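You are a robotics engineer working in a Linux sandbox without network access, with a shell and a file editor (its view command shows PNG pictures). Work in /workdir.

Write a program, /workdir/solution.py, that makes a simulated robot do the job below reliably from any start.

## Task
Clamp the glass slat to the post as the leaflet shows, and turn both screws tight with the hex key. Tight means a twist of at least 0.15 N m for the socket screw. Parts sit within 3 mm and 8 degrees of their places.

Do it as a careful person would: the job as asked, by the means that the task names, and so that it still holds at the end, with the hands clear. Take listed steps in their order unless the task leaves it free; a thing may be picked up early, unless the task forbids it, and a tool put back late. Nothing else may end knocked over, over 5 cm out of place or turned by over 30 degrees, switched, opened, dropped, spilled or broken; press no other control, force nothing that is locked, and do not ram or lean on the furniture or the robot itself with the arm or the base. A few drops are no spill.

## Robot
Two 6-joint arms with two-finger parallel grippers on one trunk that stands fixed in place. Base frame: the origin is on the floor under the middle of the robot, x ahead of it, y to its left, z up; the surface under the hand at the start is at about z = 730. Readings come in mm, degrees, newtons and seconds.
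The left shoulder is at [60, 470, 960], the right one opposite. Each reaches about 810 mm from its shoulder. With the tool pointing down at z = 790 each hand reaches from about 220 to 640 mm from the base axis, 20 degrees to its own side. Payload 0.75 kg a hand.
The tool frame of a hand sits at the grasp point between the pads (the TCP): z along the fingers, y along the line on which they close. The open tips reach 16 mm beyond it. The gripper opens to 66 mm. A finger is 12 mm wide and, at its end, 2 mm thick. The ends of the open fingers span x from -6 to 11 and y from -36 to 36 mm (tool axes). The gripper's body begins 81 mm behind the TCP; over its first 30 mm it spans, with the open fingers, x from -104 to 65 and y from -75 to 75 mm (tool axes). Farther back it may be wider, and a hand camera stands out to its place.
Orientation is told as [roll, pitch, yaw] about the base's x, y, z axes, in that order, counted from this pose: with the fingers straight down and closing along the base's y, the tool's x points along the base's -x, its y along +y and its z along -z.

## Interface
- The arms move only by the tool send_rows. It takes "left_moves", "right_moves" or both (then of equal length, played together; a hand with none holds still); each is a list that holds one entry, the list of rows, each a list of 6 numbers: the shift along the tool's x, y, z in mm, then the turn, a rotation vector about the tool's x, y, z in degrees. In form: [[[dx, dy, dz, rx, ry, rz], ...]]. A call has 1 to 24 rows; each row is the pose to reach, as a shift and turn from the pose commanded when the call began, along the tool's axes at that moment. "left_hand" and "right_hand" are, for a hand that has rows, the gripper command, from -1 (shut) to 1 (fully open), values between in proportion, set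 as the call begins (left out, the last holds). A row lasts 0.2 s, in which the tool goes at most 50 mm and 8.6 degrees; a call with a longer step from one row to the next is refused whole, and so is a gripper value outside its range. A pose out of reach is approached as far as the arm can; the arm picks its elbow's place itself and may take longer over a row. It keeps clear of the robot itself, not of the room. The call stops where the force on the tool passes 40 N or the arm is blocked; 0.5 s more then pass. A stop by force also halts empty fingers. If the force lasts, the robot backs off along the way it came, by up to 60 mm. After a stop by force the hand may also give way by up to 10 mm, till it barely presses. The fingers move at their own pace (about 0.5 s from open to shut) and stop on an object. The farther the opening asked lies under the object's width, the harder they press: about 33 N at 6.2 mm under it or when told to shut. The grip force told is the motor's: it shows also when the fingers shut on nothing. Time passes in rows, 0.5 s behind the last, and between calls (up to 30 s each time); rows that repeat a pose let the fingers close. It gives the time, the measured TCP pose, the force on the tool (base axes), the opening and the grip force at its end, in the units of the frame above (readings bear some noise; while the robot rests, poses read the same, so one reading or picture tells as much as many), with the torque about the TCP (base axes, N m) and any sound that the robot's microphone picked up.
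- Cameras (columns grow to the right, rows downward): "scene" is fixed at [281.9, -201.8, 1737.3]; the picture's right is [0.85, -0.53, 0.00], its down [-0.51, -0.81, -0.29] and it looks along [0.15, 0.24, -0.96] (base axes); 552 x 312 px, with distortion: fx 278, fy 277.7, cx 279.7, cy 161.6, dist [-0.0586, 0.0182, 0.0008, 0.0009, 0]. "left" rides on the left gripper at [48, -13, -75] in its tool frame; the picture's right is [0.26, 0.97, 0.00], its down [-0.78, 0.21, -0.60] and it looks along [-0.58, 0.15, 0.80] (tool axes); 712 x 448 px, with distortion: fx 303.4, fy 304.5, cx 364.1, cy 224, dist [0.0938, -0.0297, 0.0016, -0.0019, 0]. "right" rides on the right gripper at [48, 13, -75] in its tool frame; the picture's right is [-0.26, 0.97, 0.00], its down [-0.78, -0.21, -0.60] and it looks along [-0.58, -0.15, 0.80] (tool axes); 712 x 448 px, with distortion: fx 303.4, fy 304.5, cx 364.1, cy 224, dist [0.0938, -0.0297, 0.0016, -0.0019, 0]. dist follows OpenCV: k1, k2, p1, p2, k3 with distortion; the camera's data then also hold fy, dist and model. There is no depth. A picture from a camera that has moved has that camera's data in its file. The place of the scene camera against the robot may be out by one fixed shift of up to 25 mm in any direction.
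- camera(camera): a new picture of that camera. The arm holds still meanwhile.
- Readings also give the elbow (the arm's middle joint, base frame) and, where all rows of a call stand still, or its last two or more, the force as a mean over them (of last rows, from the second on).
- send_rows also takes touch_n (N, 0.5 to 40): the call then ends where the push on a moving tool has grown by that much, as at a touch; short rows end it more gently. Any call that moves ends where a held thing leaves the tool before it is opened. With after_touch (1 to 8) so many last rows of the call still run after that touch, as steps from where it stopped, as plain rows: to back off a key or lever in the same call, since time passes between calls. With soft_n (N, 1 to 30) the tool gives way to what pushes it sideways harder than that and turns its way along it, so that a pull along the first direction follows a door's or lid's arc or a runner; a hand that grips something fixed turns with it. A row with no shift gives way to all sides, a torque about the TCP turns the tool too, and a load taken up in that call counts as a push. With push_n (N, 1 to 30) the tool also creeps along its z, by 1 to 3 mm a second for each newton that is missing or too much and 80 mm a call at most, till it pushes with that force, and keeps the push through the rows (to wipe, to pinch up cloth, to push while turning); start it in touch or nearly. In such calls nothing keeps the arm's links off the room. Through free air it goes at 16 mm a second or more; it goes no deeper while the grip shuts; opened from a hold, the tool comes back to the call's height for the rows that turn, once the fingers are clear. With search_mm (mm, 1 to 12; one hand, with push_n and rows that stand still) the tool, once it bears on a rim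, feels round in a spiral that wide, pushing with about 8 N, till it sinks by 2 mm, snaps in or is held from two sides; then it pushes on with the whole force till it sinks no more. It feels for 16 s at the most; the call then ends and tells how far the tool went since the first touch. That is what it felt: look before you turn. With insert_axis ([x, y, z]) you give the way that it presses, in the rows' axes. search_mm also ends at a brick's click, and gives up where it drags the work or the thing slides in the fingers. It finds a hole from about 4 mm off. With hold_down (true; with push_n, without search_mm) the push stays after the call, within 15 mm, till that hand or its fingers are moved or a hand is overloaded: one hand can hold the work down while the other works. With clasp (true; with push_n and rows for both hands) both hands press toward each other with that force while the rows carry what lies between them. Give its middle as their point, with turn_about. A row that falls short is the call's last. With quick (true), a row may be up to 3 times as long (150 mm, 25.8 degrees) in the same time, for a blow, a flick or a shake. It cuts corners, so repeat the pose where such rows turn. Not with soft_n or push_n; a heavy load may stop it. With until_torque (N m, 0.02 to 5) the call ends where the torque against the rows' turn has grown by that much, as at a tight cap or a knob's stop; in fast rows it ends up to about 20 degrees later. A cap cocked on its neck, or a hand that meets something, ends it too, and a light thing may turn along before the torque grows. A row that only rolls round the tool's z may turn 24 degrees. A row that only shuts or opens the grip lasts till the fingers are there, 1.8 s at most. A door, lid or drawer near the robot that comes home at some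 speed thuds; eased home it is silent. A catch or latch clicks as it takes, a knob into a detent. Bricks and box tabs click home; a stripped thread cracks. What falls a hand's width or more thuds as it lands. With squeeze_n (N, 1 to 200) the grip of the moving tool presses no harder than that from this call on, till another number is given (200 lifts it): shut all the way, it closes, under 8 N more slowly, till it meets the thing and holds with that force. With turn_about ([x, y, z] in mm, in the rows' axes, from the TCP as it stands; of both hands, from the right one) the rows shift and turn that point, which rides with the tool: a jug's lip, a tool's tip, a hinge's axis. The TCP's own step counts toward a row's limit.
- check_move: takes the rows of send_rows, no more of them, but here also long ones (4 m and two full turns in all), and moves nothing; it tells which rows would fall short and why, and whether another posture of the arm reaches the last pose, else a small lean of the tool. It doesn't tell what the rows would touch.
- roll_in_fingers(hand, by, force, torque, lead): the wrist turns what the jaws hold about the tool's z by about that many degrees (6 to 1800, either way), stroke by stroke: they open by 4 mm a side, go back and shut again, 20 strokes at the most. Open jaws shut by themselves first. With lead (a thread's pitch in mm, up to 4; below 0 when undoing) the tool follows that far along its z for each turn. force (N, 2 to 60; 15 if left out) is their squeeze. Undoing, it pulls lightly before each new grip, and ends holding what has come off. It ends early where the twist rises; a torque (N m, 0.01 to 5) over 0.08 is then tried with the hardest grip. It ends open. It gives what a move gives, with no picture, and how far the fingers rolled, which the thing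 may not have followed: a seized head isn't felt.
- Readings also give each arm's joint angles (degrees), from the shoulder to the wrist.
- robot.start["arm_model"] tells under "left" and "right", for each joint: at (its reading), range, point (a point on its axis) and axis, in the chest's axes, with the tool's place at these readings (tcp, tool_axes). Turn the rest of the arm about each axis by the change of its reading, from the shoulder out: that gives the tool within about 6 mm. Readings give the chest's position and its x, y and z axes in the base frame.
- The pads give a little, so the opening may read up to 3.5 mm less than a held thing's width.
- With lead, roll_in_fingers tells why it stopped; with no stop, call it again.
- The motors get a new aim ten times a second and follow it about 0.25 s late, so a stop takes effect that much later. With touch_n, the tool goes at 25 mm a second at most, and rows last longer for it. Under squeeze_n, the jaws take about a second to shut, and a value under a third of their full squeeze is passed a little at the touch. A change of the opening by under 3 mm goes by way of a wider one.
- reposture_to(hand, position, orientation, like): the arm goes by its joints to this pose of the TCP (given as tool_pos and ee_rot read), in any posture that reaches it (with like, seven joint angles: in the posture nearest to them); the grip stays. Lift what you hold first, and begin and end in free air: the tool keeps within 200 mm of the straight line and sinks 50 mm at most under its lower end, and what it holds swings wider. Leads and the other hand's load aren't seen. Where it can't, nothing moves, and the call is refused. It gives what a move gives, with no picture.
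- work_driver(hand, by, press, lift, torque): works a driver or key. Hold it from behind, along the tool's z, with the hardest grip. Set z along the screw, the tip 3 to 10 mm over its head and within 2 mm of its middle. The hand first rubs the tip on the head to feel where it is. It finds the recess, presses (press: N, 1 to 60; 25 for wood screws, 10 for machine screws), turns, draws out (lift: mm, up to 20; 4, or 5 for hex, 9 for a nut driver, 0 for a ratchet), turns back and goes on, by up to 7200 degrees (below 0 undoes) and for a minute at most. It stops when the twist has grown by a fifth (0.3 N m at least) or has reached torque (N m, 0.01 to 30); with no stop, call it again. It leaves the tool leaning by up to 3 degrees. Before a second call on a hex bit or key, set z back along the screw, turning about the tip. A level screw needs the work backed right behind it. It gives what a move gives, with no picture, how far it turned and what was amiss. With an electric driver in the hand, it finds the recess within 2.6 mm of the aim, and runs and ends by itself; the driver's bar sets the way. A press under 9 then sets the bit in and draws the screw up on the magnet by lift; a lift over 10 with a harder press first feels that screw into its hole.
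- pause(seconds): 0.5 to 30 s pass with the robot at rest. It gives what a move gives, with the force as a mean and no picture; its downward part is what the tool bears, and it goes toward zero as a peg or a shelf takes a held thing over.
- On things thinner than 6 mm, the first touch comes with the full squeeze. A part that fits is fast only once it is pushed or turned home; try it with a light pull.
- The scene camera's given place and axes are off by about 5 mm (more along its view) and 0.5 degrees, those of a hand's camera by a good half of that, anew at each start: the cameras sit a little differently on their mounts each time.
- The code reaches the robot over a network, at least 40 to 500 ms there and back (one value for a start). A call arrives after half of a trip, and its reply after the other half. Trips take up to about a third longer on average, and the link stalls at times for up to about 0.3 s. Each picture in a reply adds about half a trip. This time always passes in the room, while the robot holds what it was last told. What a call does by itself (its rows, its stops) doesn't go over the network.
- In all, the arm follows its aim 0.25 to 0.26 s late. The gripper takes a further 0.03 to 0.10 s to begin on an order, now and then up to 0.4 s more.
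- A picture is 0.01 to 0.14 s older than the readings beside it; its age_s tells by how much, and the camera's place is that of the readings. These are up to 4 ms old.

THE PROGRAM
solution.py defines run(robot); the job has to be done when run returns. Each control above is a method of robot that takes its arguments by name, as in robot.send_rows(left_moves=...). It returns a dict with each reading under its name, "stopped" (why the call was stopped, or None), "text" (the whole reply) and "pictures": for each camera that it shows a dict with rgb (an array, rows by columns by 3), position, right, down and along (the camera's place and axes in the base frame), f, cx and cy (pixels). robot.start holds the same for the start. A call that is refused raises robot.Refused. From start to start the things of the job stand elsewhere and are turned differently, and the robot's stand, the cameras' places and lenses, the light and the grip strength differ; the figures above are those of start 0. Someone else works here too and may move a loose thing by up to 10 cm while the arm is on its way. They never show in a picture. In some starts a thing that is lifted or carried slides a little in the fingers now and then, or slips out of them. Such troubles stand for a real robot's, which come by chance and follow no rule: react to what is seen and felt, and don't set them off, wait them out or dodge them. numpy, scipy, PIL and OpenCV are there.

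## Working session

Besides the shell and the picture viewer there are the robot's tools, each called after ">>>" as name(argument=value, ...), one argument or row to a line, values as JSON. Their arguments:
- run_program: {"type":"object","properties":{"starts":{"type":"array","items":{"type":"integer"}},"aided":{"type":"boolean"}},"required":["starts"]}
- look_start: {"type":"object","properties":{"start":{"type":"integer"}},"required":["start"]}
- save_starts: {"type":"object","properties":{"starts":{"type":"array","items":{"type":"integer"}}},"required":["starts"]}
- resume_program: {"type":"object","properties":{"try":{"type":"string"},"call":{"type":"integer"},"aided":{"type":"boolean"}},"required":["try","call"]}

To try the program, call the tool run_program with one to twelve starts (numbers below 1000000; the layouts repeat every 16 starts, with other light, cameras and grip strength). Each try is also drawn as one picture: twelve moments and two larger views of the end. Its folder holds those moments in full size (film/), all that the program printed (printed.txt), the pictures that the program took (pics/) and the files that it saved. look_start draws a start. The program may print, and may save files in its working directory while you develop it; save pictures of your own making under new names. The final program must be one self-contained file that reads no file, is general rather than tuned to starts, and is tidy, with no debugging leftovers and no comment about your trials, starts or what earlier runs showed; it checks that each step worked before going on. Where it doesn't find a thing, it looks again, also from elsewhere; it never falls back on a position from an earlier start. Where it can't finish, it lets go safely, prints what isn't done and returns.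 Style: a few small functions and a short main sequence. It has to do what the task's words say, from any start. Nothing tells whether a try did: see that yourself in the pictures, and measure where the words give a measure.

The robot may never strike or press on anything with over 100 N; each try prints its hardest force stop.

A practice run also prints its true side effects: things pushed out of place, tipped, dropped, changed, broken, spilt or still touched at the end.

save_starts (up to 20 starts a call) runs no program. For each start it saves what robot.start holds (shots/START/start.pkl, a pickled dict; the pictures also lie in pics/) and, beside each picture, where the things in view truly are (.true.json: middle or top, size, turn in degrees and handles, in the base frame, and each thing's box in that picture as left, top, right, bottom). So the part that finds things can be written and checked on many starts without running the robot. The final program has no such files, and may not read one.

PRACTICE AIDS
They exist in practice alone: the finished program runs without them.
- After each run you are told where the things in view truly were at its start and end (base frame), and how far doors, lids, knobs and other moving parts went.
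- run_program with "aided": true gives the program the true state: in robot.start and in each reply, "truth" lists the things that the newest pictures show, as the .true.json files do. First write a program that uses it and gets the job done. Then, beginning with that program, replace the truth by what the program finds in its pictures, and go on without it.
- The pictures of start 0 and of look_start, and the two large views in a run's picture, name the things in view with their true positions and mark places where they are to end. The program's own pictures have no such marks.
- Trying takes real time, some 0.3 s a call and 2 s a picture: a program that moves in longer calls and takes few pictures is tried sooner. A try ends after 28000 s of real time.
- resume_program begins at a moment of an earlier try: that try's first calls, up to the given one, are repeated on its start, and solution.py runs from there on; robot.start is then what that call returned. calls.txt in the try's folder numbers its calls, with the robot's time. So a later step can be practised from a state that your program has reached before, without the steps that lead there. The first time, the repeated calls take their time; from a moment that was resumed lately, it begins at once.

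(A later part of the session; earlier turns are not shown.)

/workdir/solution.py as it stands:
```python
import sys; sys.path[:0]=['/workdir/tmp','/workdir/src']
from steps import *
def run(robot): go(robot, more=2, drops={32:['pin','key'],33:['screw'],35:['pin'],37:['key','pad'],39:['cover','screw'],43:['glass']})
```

```bash
cd /workdir; cat src/h_board.py src/i_job.py src/devtools.py; cat tmp/steps.py
```

```text
from g_handle import *

# ---------------------------------------------------------------- sliding the board


def station(bench):
    """The jig's pose, with the least slide of the board, at which the left hand reaches all from straight above."""
    for y in range(250, 420, 5):
        goal = flat(502, y, BOARD)
        if bench.left.strain(hand_at(carry(goal @ inv(bench.board), bench.stand.place[:3, 3]) + (0, 0, 138), 0)) < -12:
            return goal
    raise Trouble("there is no place for the board within reach")


def board_hold(bench, arm, holds, motion):
    """The handiest (fixed part of the board, grip, width) by which to make the motion, or None."""
    options = [(np.inf, None)]
    for hold in holds:
        points = bench.crowd(hold)
        for point, yaw, width in hold.grips:
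            for lean in (0, 10, 20):
                grip = hand_at(point, yaw, lean)
                if arm.strain(motion @ hold.place @ grip) < -5:
                    cost = ease(bench, arm, hold.place @ grip, width, 18, points) + lean - width / 2 + 40 * hold.misses
                    options.append((cost, (hold, grip, width)))
    return min(options, key=lambda one: one[0])[1]


def shortfalls(arms, goals):
    """The level shifts of both hands, at the distance that the board keeps them, that best meet their goals."""
    misses = np.array([arm.miss(goal)[:3] for arm, goal in zip(arms, goals)]) * (1, 1, 0)
    apart = unit((goals[0] - goals[1])[:3, 3] * (1, 1, 0))
    return misses - np.outer((misses - misses.mean(0)) @ apart, apart)


def haul(arms, ends):
    """Pull both hands, which hold the board, to their ends, too gently to tip the pins that stand on it."""
    way = unit(shortfalls(arms, ends).sum(0))
    arms[0].load, arms[1].load = 10 * way - 3 * Z, 13 * way
    for stretch in (30, 60, *[105] * 9):
        misses = shortfalls(arms, ends)
        rest = misses.mean(0) @ way
        dbg("slide", *misses, [arm.load for arm in arms], [arm.width for arm in arms], [arm.force for arm in arms])  #DBG
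        if rest < 2 or any(arm.width < arm.span - 3 for arm in arms):
            return
        share = min(stretch, rest - 20) / rest if rest > 40 else 1
        goals = [moved(end, share * miss - arm.miss(end)[:3] * (1, 1, 0)) for arm, end, miss in zip(arms, ends, misses)]
        try:
            drive({arm: arm.route(goal, pace=5) for arm, goal in zip(arms, goals)}, pace=6)
        except Mishap:
            continue
        excess = (0.6 * arms[0].force - 0.4 * arms[1].force) @ way * way       # of the left hand, on its low ridge
        for arm, miss, press in zip(arms, shortfalls(arms, goals), (5, 2)):
            arm.load = arm.load + 0.6 * miss + 0.7 * arm.sign * excess + 0.6 * (arm.force[2] - press) * Z


def legs(bench, motion):
    """The motion in stages: a short one gets a run-up, and the board first draws back from under a cover on its edge."""
    start, end = bench.jig.place[:3, 3], (motion @ bench.jig.place)[:3, 3]
    if np.linalg.norm(end - start) < 30:
        return [flat(0, 40 * np.sign(150 - end[1]), 0) @ motion, motion]
    if end[0] < start[0] - 30 and any(cover.place is None or carry(inv(bench.board), cover.middle)[0] > 122
                                      for cover in bench.covers):
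        return [flat(end[0] - start[0], 0, 0), motion]
    return [motion]


def between_hands(bench):
    """A level frame midway between the fingertips of both hands."""
    left, right = (carry(arm.tool, TIP) for arm in bench.arms)
    return flat(*(left + right)[:2] / 2, 0, np.degrees(np.arctan2(*(left - right)[1::-1])))


def drag_board(bench, motion):
    """Take hold of the board with both hands and move it so."""
    for arm, holds in zip(bench.arms, (bench.ridges, [bench.rack])):
        way = board_hold(bench, arm, holds, motion)
        if way is None:
            raise Trouble(f"the {arm.side} hand finds no hold on the board")
        way[0].misses += 1
        reach_for(bench, arm, *way)
        close_on(arm, way[0], way[2])
        way[0].misses -= 1
    before, places = between_hands(bench), [arm.cargo.place for arm in bench.arms]
    for ends in [[leg @ arm.tool for arm in bench.arms] for leg in legs(bench, motion)]:
        haul(bench.arms, ends)
    motion = between_hands(bench) @ inv(before)
    bench.shift(motion)
    for arm, place in zip(bench.arms, places):
        arm.hold(arm.cargo, motion @ place)


def slide_board(bench, goal, leeway):
    """Slide the board, with all that is on it, until the jig is within leeway of goal."""
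    for _ in range(5):
        try:
            drag_board(bench, goal @ inv(bench.jig.place))
        except Mishap:
            dbg("MISHAP in the slide")  #DBG
            pass
        empty_hands(bench)
        reckoned = bench.jig.place
        for number in (0, 1):
            if not bench.refit(bench.behold(bench.jig.place[:3, 3], 280, number), bench.jig, 4):
                bench.find(bench.jig)
        bench.shift(bench.jig.place @ inv(reckoned), bench.jig)
        dbg("slid", twist(bench.jig.place, goal))  #DBG
        if np.linalg.norm(twist(bench.jig.place, goal) * (1, 1, 0, 0, 0, 2)) < leeway:
            return
    if np.linalg.norm(twist(bench.jig.place, goal)[:2]) > 20:
        raise Trouble("the board does not slide")


def bring_near(bench):
    """Clear a hold on the board of covers, and slide the board before the left arm."""
    goal = station(bench)
    motion = goal @ inv(bench.jig.place)
    for cover in sorted(set(bench.covers) & set(bench.besides()), key=lambda cover: np.linalg.norm((cover.place - bench.ridges[0].place)[:3, 3])):
        if not board_hold(bench, bench.left, bench.ridges, motion):
            persist(bench, cover, relocate, motion)
    slide_board(bench, goal, 14)
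    bench.gauge.jigs.append(bench.jig.place)
    bench.gauge.look_round(bench.left, Gauge.NEAR)
    dbg("regauged", twist(bench.jig.place, bench.gauge.jigs[-1]), twist(bench.home, bench.gauge.jigs[0]), bench.left.error)  #DBG
    bench.shift(bench.gauge.jigs[-1] @ inv(bench.jig.place))
    bench.home = bench.gauge.jigs[0]


def slide_home(bench):
    slide_board(bench, bench.home, 4)
    for arm in bench.arms:
        bench.park(arm)
from h_board import *

# ---------------------------------------------------------------- the steps of the leaflet

STROKE = 152                                                # degrees either way that the last joint is turned
TIGHT = 0.3                                                 # N m as read: well over what the task asks


def survey(bench):
    """Gauge the arms by the jig, and find all the things, the tall ones first."""
    bench.gauge = calibrate(bench.robot, bench.arms)
    bench.home = bench.board = bench.jig.place = bench.gauge.jigs[0]
    for fitting in (bench.rests, *bench.ridges):
        fitting.place = bench.board @ flat(*fitting.haunts[0], 0)
    for thing in (bench.stand, bench.key, bench.rack, bench.post, *bench.pins, *bench.screws, bench.glass, *bench.pads):
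        if not bench.spot(thing):
            bench.find(thing)
    for cover in bench.covers:                              # one that hangs over the edge is found once the board is gone
        bench.spot(cover)
    bench.key_turn = yaw_of(inv(bench.board) @ bench.key.place)


def sits_at(thing, goal):
    """Whether the thing is at goal, or at a pose that is the same for it."""
    misses = [carry(T, thing.shape.skin) - carry(goal, thing.shape.skin) for T in thing.turned(thing.place)]
    return any(np.hypot(*miss[:, :2].T).max() < 6 and abs(miss[:, 2].mean()) < 2.5 for miss in misses)


def screw_hole(bench, screw, height):
    """The place that high in the hole for this screw, in the post's frame."""
    return flat(-33, 62 * np.sign(carry(inv(bench.post.place), screw.place[:3, 3])[1]), height)


def find_thread(bench, arm):
    """Wiggle the held screw, and its cover with it, until its end sinks into the mouth of the thread."""
    spot = arm.held[:3, 3]
    tool = moved(arm.tool, (bench.post.place @ screw_hole(bench, arm.cargo, 20) - arm.cargo.place)[:3, 3])
    for radius in (1.6, 2.4, 3.2):
        bear_down(arm, 0.3)
        wiggle(arm, tool, spot, radius)
        dbg("  thread", arm.miss(tool, spot)[:3], arm.force)  #DBG
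        if arm.miss(tool, spot)[2] > 1.5:
            return


def confirm(bench, arm, thing, base, where):
    """Look, from up to three sides, whether the thing has stayed at its place on the base."""
    for number in range(3):
        view = bench.behold(thing.place[:3, 3], 150 + thing.shape.radius, number, [arm]) if number else arm.look()
        bench.refit(view, base, 1.5)
        thing.place = base.place @ where
        if bench.refit(view, thing, 1.5, 0.33) and sits_at(thing, base.place @ where):
            dbg("fitted", thing.name, twist(base.place @ where, thing.place))  #DBG
            return
    raise Mishap(f"the {thing.name} is not at its place")


def fit_part(bench, thing, base, where, mouth, arm=None):
    """Take the thing and seat it on the base, in through a mouth that high."""
    arm = arm or bench.left
    if sits_at(thing, base.place @ where):
        return
    way = plan(bench, arm, thing, thing.turned(base.place @ where), *[STEEP] * thing.fallen)
    if way is None:
        relocate(bench, thing)
        raise Mishap(f"no grip serves to fit the {thing.name}")
    thing.place, grip, goal, width = way
    where = inv(base.place) @ goal
    take(bench, arm, thing, grip, width)
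    seat(bench, arm, base, where, mouth)
    if thing.shape is COVER:
        home_in(arm, base.place @ where @ inv(arm.held), 0.7, 3, arm.held[:3, 3], 4, 1)
    if base.shape is COVER:
        find_thread(bench, arm)
        base, where = bench.post, screw_hole(bench, thing, 18.7)
    let_go(bench, arm, 70 if thing is bench.key else 45)
    confirm(bench, arm, thing, base, where)


def stow(bench, screw, hole):
    """Stand the screw in the rack, where it cannot tip over when the board moves."""
    where = flat(0, hole * np.sign(bench.rack.place[1, 1]), 0)
    if not screw.fallen and plan(bench, bench.right, screw, screw.turned(bench.rack.place @ where)):
        fit_part(bench, screw, bench.rack, where, 11, bench.right)


def wound_back(bench, arm, where, held, angle):
    """The place on the post turned so that, with the held pose there, the arm's last joint is at -angle."""
    return where @ flat(0, 0, 0, angle + arm.solve(bench.post.place @ where @ inv(held))[5])


def run_down(bench, screw, stir):
    """Spin the screw most of the way down with a light grip; with stir, wiggle it first."""
    arm, spot = bench.left, TIP * (0.25, 0, 1)
    grip = hand_at((0, 0, 0), 0, spot=spot)
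    where = wound_back(bench, arm, screw_hole(bench, screw, 43), inv(grip), STROKE) @ grip
    bench.travel(arm, raised(bench.post.place @ where, 35), opening=26)
    bench.refit(arm.look(), bench.post, 1)
    tool = bench.post.place @ where
    for stroke in range(4):
        if abs(arm.miss(tool, spot)[2]) > 5:
            arm.move(raised(tool, 14), pace=8)
            home_in(arm, raised(tool, 14), 1.5, 2, spot)
            arm.move(tool, pace=3)
        home_in(arm, tool, 1, 1.3, spot, 5, 3)
        arm.grip(0, squeeze_n=5)
        if stroke == 0 and arm.width < 8:
            raise Mishap("the screw is not in its hole")
        try:
            if stir and stroke < 2:
                wiggle(arm, tool, spot, 2.5)
            arm.roll(STROKE)
            dbg("  rolled", arm.miss(tool, spot)[:3], arm.width, arm.torque)  #DBG
            arm.grip(26)
        except Mishap:                                      # the fingers have slid off the head
            arm.move(raised(arm.tool, 16), pace=4, opening=26)
        if stroke < 3:
            arm.roll(-STROKE)
    screw.place = bench.post.place @ screw_hole(bench, screw, 16.3)
    arm.move(raised(arm.tool, 40), pace=5)


def fit_screw(bench, screw, cover, stir=False):
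    if not sits_at(screw, bench.post.place @ screw_hole(bench, screw, 16.3)):
        fit_part(bench, screw, cover, pose(), 20)
    run_down(bench, screw, stir)


def turn_home(arm):
    """Turn the key on as far as the hand can, and by small steps once it bites; tell whether the screw is tight."""
    try:
        arm.roll(STROKE, 8, until_torque=0.12)
        return False
    except Mishap as stop:
        if "torque" not in str(stop):
            raise
    bear_down(arm, 0.6)
    while arm.q[5] < STROKE + 8 and arm.torque < TIGHT and arm.aim[5] - arm.q[5] < 6:
        arm.roll(arm.aim[5] + 3.5, 2)
        dbg("  t", arm.q[5], arm.aim[5] - arm.q[5], arm.torque, arm.width)  #DBG
    return arm.torque >= TIGHT


def draw_out(arm):
    """Take the twist off the key and lift it out of the screw; where it sticks, go down again and rock it."""
    inside = arm.tool[2, 3]
    for rock in (0, -3, 6, -6):
        for _ in range(6):
            if arm.torque > -0.02:
                arm.roll(min(arm.aim[5], arm.q[5] + 1) - 2, 2)
                dbg("  ease", arm.q[5], arm.torque)  #DBG
        arm.roll(arm.aim[5] + rock, 2)
        arm.move(raised(arm.tool, 16), pace=3)
        dbg("  out", arm.tool[2, 3] - inside, arm.force)  #DBG
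        if arm.force[2] > -7:
            return
        arm.move(raised(arm.tool, inside - arm.tool[2, 3]), pace=3)
    raise Mishap("the key sticks in the screw")


def turn_screw(bench, arm, screw):
    """Set the held key in the screw and turn it, stroke by stroke; tell whether it has come tight."""
    for attempt in range(8):
        if attempt % 3 == 0:
            where = wound_back(bench, arm, screw_hole(bench, screw, 42.5), arm.held, STROKE - 28)
            tool, spot = present(bench, arm, bench.post, where, 15), arm.held[:3, 3]
        tight = False
        if feel_in(arm, tool, spot, 5.5, 28) > 1.5:
            bear_down(arm, 0.4)
            tight = turn_home(arm)
        draw_out(arm)
        if tight:
            return True
        arm.roll(28 - STROKE)
    return False


def tighten(bench, key, loose):
    """Turn the loose screws with the key, strike those off that come tight, and put it back."""
    arm = bench.left
    if key.fallen:
        fit_part(bench, key, bench.stand, pose(), 45)
    if not loose and sits_at(key, flat(*bench.stand.place[:3, 3], yaw_of(bench.board) + bench.key_turn)):
        return
    way = plan(bench, arm, key, [bench.screws[0].place @ flat(0, 0, 34, yaw) for yaw in range(0, 360, 15)], [0])
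    if way is None:
        raise Trouble("no grip serves to take the key")
    key.place, grip, _, width = way
    take(bench, arm, key, grip, width, 60, 1.8)
    for screw in list(loose):
        if turn_screw(bench, arm, screw):
            loose.remove(screw)
    put_back(bench, arm)
    confirm(bench, arm, key, bench.stand, inv(bench.stand.place) @ key.origin)


def tighten_all(bench):
    """Turn both screws tight; one that will not take is started anew by hand."""
    loose = list(bench.screws)
    for attempt in range(3):
        for screw in loose * (attempt > 0):
            persist(bench, screw, fit_screw, bench.covers[bench.screws.index(screw)], True)
        persist(bench, bench.key, tighten, loose)
        if not loose:
            return
    raise Trouble("a screw does not come tight")


def steps(bench):
    """The job as a list of (what, function, its further arguments)."""
    def fit(what, things, base, x, ys, z, mouth):
        return [(what, persist, thing, fit_part, base, flat(x, y, z), mouth) for thing, y in zip(things, ys)]

    return [("find the parts", survey),
            *[("stow a screw", persist, screw, stow, hole) for screw, hole in zip(bench.screws, HOLES)],
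            ("bring the board within reach", bring_near),
            *fit("set the post in the jig", [bench.post], bench.jig, 45, [0], 18, 11),
            *fit("put in a pin", bench.pins, bench.post, -62, CLAMPS, 2.5, 7.5),
            *fit("lay a pad", bench.pads, bench.post, -62, CLAMPS, 10, 17.5),
            *fit("lay the glass", [bench.glass], bench.post, -76.5, [0], 16, 11.5),
            *fit("lay a cover", bench.covers, bench.post, -33, CLAMPS, 20, 3.5),
            *[("put in a screw", persist, screw, fit_screw, cover) for screw, cover in zip(bench.screws, bench.covers)],
            ("turn the screws tight and put the key back", tighten_all),
            ("slide the board back", slide_home)]


def run(robot):
    bench = Bench(robot)
    todo = steps(bench)
    try:
        while todo:
            _, step, *arguments = todo[0]
            step(bench, *arguments)
            todo.pop(0)
    except (Trouble, robot.Refused) as trouble:
        print(f"Stopped: {trouble}. Not done: {'; '.join(what for what, *_ in todo)}.")
        if bench.board is not None:
            empty_hands(bench)
import numpy as np,cv2,pickle,os
np.set_printoptions(suppress=True,precision=1,linewidth=220)
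ON=[False]; ROBOT=[None]; N=[0]
def dbg(*a):
    if not ON[0]: return
    r=ROBOT[0]
    with open('dbg.txt','a') as f: print(f'[{r.calls}]' if r else '',*[round(float(x),2) if isinstance(x,(float,np.floating)) else x for x in a],file=f)
def snap(v,items,name=''):
    if not ON[0]: return
    from dev import draw
    r=ROBOT[0]; n=r.calls if r else N[0]; N[0]+=1
    cv2.imwrite(f'v{n:04d}{name}.jpg',draw(v,items,2,gamma=.6)[...,::-1],[1,80])
def mark(name,state):
    if not ON[0]: return
    r=ROBOT[0]; dbg('MARK',name); r.save(name,state)
import sys,time,glob,traceback; sys.path[:0]=['/workdir/tmp','/workdir/src']
from i_job import *
from logrobot import Log
NAMES='found stow1 stow2 slid post pin1 pins pad1 pads glass cover1 covers screw1 screws tight home'.split()
def refresh(b):
    """give a pickled bench the current definitions of its things"""
    import f_things
    keep=f_things.Arm
    arms=iter(b.arms); f_things.Arm=lambda *a:next(arms)
    new=Bench(b.robot); f_things.Arm=keep
    olds=b.things
    news=[t for t in new.things if len(olds)==len(new.things) or t is not new.rests]; new.rests.place=b.board
    for old,t in zip(olds,news): t.place=old.place; t.origin=getattr(old,'origin',None)
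    new.gauge=getattr(b,'gauge',None); new.key_turn=getattr(b,'key_turn',0)
    new.board=b.board; new.home=b.home
    for k,v in b.__dict__.items(): new.__dict__.setdefault(k,v)
    b.__dict__=new.__dict__
    for a in b.arms:
        if not hasattr(a,'cargo'): a.cargo,a.held,a.span=None,None,0; a.load=a.load*Z
        if a.cargo: a.cargo=news[olds.index(a.cargo)]
def inject(drops):
    """practice only: open the hand on the way, to try the recovery"""
    import g_handle,i_job,os
    start=int(os.getcwd().split('start')[-1].split('_')[0]) if 'start' in os.getcwd() else 0
    todo=list(drops.get(start,())); rng=np.random.default_rng(start); orig=g_handle.present
    def present(bench,arm,base,where,*a):
        if arm.cargo.name in todo and arm is bench.left:
            todo.remove(arm.cargo.name); goal=base.place@flat(0,0,45)@where@inv(arm.held); mid=arm.tool
            mid[:2,3]+=rng.uniform(.1,1)*(goal-mid)[:2,3]; mid[2,3]=max(mid[2,3],min(goal[2,3],mid[2,3]+70))
            bench.hop(arm,mid); arm.grip(min(66,arm.width+14)); arm.grip(0); raise Mishap('test drop of '+arm.cargo.name)
        return orig(bench,arm,base,where,*a)
    g_handle.present=i_job.present=present
def crash(): dbg('CRASH',' '.join(l.strip().split('/')[-1].replace('", line','') for l in traceback.format_exc().split('\n') if 'File' in l)[-250:],traceback.format_exc().split('\n')[-2])
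def go(robot,state=None,until=None,steps=steps,drops={},more=0):
    try:
        inject(drops)
        if state:
            path=glob.glob('/workdir/runs/'+state+'.pkl')[0]; n,done=path[:-4].split('_')[-2:]
            robot=Log(robot,int(n)); b=robot.load(path); refresh(b); first=NAMES.index(done)+1
        else: robot=Log(robot); b=Bench(robot); first=0
        for name,(what,f,*args) in list(zip(NAMES,steps(b)))[first:]:
            try: f(b,*args)
            except Exception:
                if more==0 or name in('found','slid','post') or robot.calls>850: raise
                more-=1; crash(); empty_hands(b)
            mark(name,b)
            if name==until or robot.calls>1100: break
    except Exception: crash()
    dbg('cpu',time.process_time())
```

```bash
cd /workdir; cat tmp/logrobot.py; cat tmp/ed.py; cat tmp/build.py; ls runs | tail -15
```

```text
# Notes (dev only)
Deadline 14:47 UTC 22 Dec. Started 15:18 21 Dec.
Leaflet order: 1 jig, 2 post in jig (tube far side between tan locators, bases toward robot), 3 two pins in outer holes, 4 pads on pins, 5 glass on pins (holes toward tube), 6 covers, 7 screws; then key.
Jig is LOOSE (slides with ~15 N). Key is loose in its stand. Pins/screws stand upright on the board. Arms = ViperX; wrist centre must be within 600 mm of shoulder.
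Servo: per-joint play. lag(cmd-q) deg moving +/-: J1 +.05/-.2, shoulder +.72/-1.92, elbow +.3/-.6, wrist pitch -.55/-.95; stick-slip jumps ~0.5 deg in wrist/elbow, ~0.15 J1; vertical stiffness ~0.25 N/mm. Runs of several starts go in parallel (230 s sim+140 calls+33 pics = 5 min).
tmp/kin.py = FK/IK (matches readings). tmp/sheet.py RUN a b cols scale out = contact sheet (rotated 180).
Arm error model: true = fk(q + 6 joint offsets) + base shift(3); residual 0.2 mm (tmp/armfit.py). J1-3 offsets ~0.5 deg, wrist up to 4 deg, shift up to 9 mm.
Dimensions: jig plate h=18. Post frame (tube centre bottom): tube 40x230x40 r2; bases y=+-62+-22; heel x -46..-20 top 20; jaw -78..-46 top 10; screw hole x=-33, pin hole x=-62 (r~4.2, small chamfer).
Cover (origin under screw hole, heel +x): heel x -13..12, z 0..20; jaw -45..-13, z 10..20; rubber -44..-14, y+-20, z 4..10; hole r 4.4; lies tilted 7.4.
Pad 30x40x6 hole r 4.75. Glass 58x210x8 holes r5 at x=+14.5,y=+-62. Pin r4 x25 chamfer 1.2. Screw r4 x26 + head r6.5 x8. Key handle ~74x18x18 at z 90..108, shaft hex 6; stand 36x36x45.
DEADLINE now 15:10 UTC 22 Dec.
Lag model (deg): -a*lever/100 + (b + c*lever/100)*sign; a=[0,.3,.13,.68,.27,0] b=[.18,.11,.53,.16,.3,.24] c=[0,.22,0..]. Landing scatter 0.5 mm (vertical moves) to 1.3 mm. Force reading = contact + sign-of-motion friction (radial +-8 N), z is clean.
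import pickle,cv2,numpy as np,io,os,devtools
class Log:
    """dev wrapper: counts calls, streams replies to log.pk (pictures as png)"""
    def __init__(s,robot,first=0):
        s._r=robot; s.start=robot.start; s.Refused=robot.Refused; s.calls=first; s.f=open('log.pk','wb'); s.truth={}; s.put('start',{},robot.start)
        devtools.ON[0]=True; devtools.ROBOT[0]=s
    def put(s,name,k,o):
        o=dict(o)
        if o.get('pictures'): o['pictures']={c:{**p,'rgb':cv2.imencode('.jpg',np.ascontiguousarray(p['rgb']),[1,97,cv2.IMWRITE_JPEG_SAMPLING_FACTOR,cv2.IMWRITE_JPEG_SAMPLING_FACTOR_444])[1]} for c,p in o['pictures'].items()}
        pickle.dump((s.calls,name,k,o),s.f); s.f.flush()
    def __getattr__(s,name):
        if name.startswith('__'): raise AttributeError(name)
        f=getattr(s._r,name)
        def call(**k):
            o=f(**k); s.calls+=1; s.put(name,k,o); s.last=o
            if name=='send_rows' and (o['stopped'] or 'push_n' in k or 'short by' in o['text']) or name not in('send_rows','camera'): devtools.dbg('  !',name,o['stopped'],'|',' '.join(l for l in o['text'].split('\n') if not l.startswith(('left_','right_','chest','time','truth','left joints','right joints','stops so far','stopped in')))[:600])
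            return o
        return call
    def save(s,name,state):
        class P(pickle.Pickler):
            def persistent_id(_,o): return 'robot' if o is s else None
        P(open(f'state_{s.calls:04d}_{name}.pkl','wb')).dump(state)
    def load(s,path):
        class U(pickle.Unpickler):
            def persistent_load(_,i): return s
        return U(open(path,'rb')).load()
def readlog(path):
    f=open(path,'rb')
    while True:
        try: n,name,k,o=pickle.load(f)
        except EOFError: return
        for p in (o.get('pictures') or {}).values(): p['rgb']=cv2.imdecode(p['rgb'],1)
        yield n,name,k,o
def sub(f,a,b):
    s=open('/workdir/src/'+f).read(); assert s.count(a)==1,(f,a,s.count(a)); open('/workdir/src/'+f,'w').write(s.replace(a,b))
def span(f,a,b,new):
    s=open('/workdir/src/'+f).read(); assert s.count(a)==1,(f,a,s.count(a)); i=s.index(a); j=s.index(b,i+1) if b else len(s); open('/workdir/src/'+f,'w').write(s[:i]+new+s[j:])
"""Concatenate src/a..i into one self-contained file without the debugging lines."""
import glob,re,sys,ast
out=[]
for f in sorted(glob.glob('/workdir/src/[a-z]_*.py')):
    lines=[l for l in open(f).read().split('\n') if '#DBG' not in l and not re.match(r'from [a-z]_\w+ import \*',l)]
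    out.append('\n'.join(lines).strip('\n'))
text='\n\n\n'.join(out)+'\n'
ast.parse(text)
open(sys.argv[1] if sys.argv[1:] else '/workdir/solution.py','w').write(text)
print(len(text.split('\n')),'lines; longest',max(map(len,text.split('\n'))))
041_start18
041_start20
041_start28
042_start32
042_start33
042_start34
042_start35
042_start36
042_start37
042_start38
042_start39
042_start40
042_start42
042_start43
042_start45
```

```bash
cd /workdir; cat tmp/keyst.py; cat tmp/views.py; cat tmp/dry.py; cat tmp/st.py; cat tmp/d.sh
```

```text
import sys,glob,pickle,re,numpy as np
run=int(sys.argv[1])
for d in sorted(glob.glob('/workdir/runs/%03d_start*'%run),key=lambda d:int(d.split('start')[1])):
    L=open(d+'/dbg.txt').read().split('\n'); f=open(d+'/log.pk','rb'); K={}; S={}; key=None; sc=[]
    while True:
        try: n,name,k,o=pickle.load(f)
        except EOFError: break
        for t in o.get('truth') or []:
            if t['name']=='hex key': key=t
        s=[t for t in o.get('truth') or [] if 'screw' in t['name']]
        if s: sc=s
        K[n]=key; S[n]=sc
    out=[]; on=False
    for l in L:
        w=l.replace('[',' ').replace(']',' ').split()
        if len(w)<3 or not w[0].isdigit(): continue
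        n=int(w[0])
        if w[1]=='reach' and w[2]=='key': on=True; out.append('\n  PICK t%d'%K[n]['tilt'])
        if w[1]=='reach' and w[2]!='key': on=False
        if not on: continue
        if w[1]=='hover':
            c=np.array(K[n]['centre']); s=min(S[n],key=lambda t:np.linalg.norm(t['centre']-c)) if S[n] else None
            off=c-s['centre']; out.append('| %d %s t%d '%(n,'(%d,%d)z%d'%(off[0],off[1],s['centre'][2]-790) if np.hypot(*off[:2])<20 else 'stand',K[n]['tilt']))
        if w[1]=='feel': out[-1]+='f'; last=float(w[5]); out[-1]=re.sub(r'\{.*\}','',out[-1])+'{%.1f}'%last
        if w[1]=='!' : out[-1]+='T'
    if out: print('##',d.split('start')[1],' '.join(out))
import sys,glob,pickle; sys.path[:0]=['/workdir/tmp','/workdir/src']
from steps import *
from logrobot import readlog
from dev import draw,save
class Fake:
    def camera(s,camera): return s.o
def bench_of(state):
    f=Fake()
    class U(pickle.Unpickler):
        def persistent_load(_,i): return f
    b=U(open(glob.glob('/workdir/runs/'+state+'.pkl')[0],'rb')).load(); refresh(b); return b,f
def views(run,start,state,calls=None):
    "yield n, arm, view, truth for the pictures of a run"
    b,f=bench_of(state)
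    for a in b.arms: a.cargo=None
    for n,name,k,o in readlog('/workdir/runs/%03d_start%s/log.pk'%(run,start)):
        if name=='camera' and k['camera']!='scene' and (calls is None or n in calls):
            a=b.left if k['camera']=='left' else b.right; f.o=o; yield n,b,a,a.look(),o.get('truth')
        elif 'left_tool_pos' in o and 'left_moment' in o:
            for a in b.arms: a.read(o)
import sys,pickle,time; sys.path[:0]=['/workdir/tmp','/workdir/src']
from layouts import truth
from i_job import *
import g_handle,h_board,i_job
np.set_printoptions(suppress=True,precision=0,linewidth=200)
class R: pass
def make(s):
    r=R(); r.start=pickle.load(open(f'/workdir/shots/{s}/start.pkl','rb')); b=Bench(r); T=truth(s)
    by=lambda n:[t for t in T if n in t['name']]
    j=by('jig')[0]; b.home=b.board=b.jig.place=flat(*j['centre'][:2],BOARD,j['yaw']+90)
    for t in (*b.ridges,b.rack,b.stand,b.rests): t.place=b.board@flat(*t.haunts[0],0)
    k=by('hex key')[0]; b.key.place=flat(*k['centre'][:2],BOARD,k['yaw']+90)
    p=by('clamp post')[0]; b.post.place=flat(*p['centre'][:2],BOARD,p['yaw']+90)@flat(29,0,0)
    g=by('glass')[0]; b.glass.place=flat(*g['centre'][:2],BOARD+12,g['yaw']+90)
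    for th,t in zip(b.pins,by('safety pin')): th.place=flat(*t['centre'][:2],BOARD)
    for th,t in zip(b.screws,by('screw')): th.place=flat(*t['centre'][:2],BOARD)
    for th,t in zip(b.pads,by('rubber pad')): th.place=flat(*t['centre'][:2],BOARD+8,t['yaw']+90)
    for th,t in zip(b.covers,by('cover')): th.place=flat(*t['centre'][:2],t['centre'][2]-9,t['yaw']+90)@flat(16.5,0,0)@th.rest
    b.gauge=R(); b.gauge.jigs=[b.home]; b.gauge.look_round=lambda *a:0; b.surveyed=True
    return b
def lean(grip): return round(tilt_of(grip@pose((0,0,0),DOWN)))
if __name__=='__main__':
  def take(b,arm,th,grip,w,*a): out.append(f'take({arm.side[0]},{th.name},{th.place[:2,3]},lean {lean(grip)} w{w})'); arm.cargo=th
  def set_down(b,arm,goal): out.append(f'->{goal[:2,3]}'); arm.cargo.place=goal; arm.cargo=None
  g_handle.take=take; g_handle.set_down=set_down
  def slide_board(b,goal,l):
    m=goal@inv(b.jig.place)
    for arm,holds in zip(b.arms,(b.ridges,[b.rack])):
        w=board_hold(b,arm,holds,m); out.append(f'{arm.side[0]}:{w and lean(w[1])}')
    b.shift(m); out.append(f'jig{goal[:2,3]}')
  h_board.slide_board=slide_board
  for s in map(int,sys.argv[1:]):
    b=make(s); out=[]; t0=time.time()
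    if any(t.place is None for t in b.things): print(s,'missing',[t.name for t in b.things if t.place is None]); continue
    try:
        for sc,h in zip(b.screws,HOLES):
            way=plan(b,b.right,sc,sc.turned(b.rack.place@flat(0,h,0))); out.append('stow:%s'%(way and lean(way[1])))
            if way: sc.place=way[2]
        bring_near(b)
        for c in b.covers:
            if b.ground(c.place[:3,3])==TABLE and b.ground(carry(c.place,c.shape.middle))==TABLE: c.place[2,3]=TABLE+1.7
        for what,f,th,*a in steps(b)[4:14]:
            _,base,where,mouth=a if len(a)==4 else (0,a[1],pose(),20)
            way=plan(b,b.left,th,th.turned(base.place@where))
            if way is None: relocate(b,th); way=plan(b,b.left,th,th.turned(base.place@where))
            if way is None: out.append('NONE:'+th.name+str(th.place[:2,3])); th.place=base.place@where
            else:
                if lean(way[1]): out.append(f'{th.name}:{lean(way[1])}')
                th.place=way[2]
        way=plan(b,b.left,b.key,[b.screws[0].place@flat(0,0,34,y) for y in range(0,360,15)],[0]); out.append('key' if way else 'NOKEY')
        slide_board(b,b.home,5)
    except Trouble as e: out.append('TROUBLE '+str(e))
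    print(s,*out,round(time.time()-t0,1),flush=True)
import sys,re,glob
# st.py RUN [starts]: one line per part
run=int(sys.argv[1]); 
for d in sorted(glob.glob('/workdir/runs/%03d_start*'%run),key=lambda d:int(d.split('start')[1])):
    if sys.argv[2:] and d.split('start')[1] not in sys.argv[2:]: continue
    out=[];cur=''; last={}
    for l in open(d+'/dbg.txt'):
        w=l.replace('[',' ').replace(']',' ').split()
        if len(w)<2: continue
        k=w[1]
        if k=='gripped': cur+='g%d'%(100*float(w[2]))
        elif k=='hold': h='%d'%(100*max(float(w[3]),float(w[4])))+('!' if float(w[4])>float(w[3]) else ''); cur+=' h'+h
        elif k=="refit":
            if w[3]=="stand": w.pop(3)
            last[w[2]]=float(w[3])
            if cur.endswith(tuple('0123456789!')) and cur.split()[-1].startswith('h'): cur+='/%d'%(100*float(w[3]))
        elif k=='feel': cur+='f' if cur.endswith('f') else ' f'
        elif k=='home': cur=re.sub(r' =\S+$','',cur)+' =%.1f'%-float(w[4])
        elif k=='thread': cur+=' t%.1f'%float(w[4])
        elif k=='rolled': cur+='r'
        elif k=='gauge': cur+=' G%.0f'%float(w[2])
        elif k=='t': cur=re.sub(r' T\S+$','',cur)+' T%.2f'%float(w[4])
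        elif k=='fitted': cur+=' ok%d(%.0f,%.0f,%.0f)'%(100*last[w[2]],*map(float,w[3:6]))
        elif k in('MISHAP','CRASH'): cur+=' <%s %s>'%(w[0],' '.join(w[2:])[-45:])
        elif k=='MARK': out.append(f'{w[2]}@{w[0]}:{cur}'); cur=''
    print('##',d.split('start')[1],' | '.join(out+[cur]))
#!/bin/bash
# d.sh RUN START [from] [to] : dbg lines
f=$(printf "/workdir/runs/%03d_start%s/dbg.txt" $1 $2)
awk -v lo=${3:-0} -v hi=${4:-99999} '{ if (match($0,/^\[[0-9]+\]/)) n=substr($0,2,RLENGTH-2)+0; if (n>=lo && n<=hi) print }' $f | sed 's/array//g; s/  */ /g; s/\[ /[/g; s/ \]/]/g; s/the force on the tool passed its limit/FORCE/; s/(the readings are from after the stop); the commanded pose is now the measured one//' | cut -c1-${W:-420}
```

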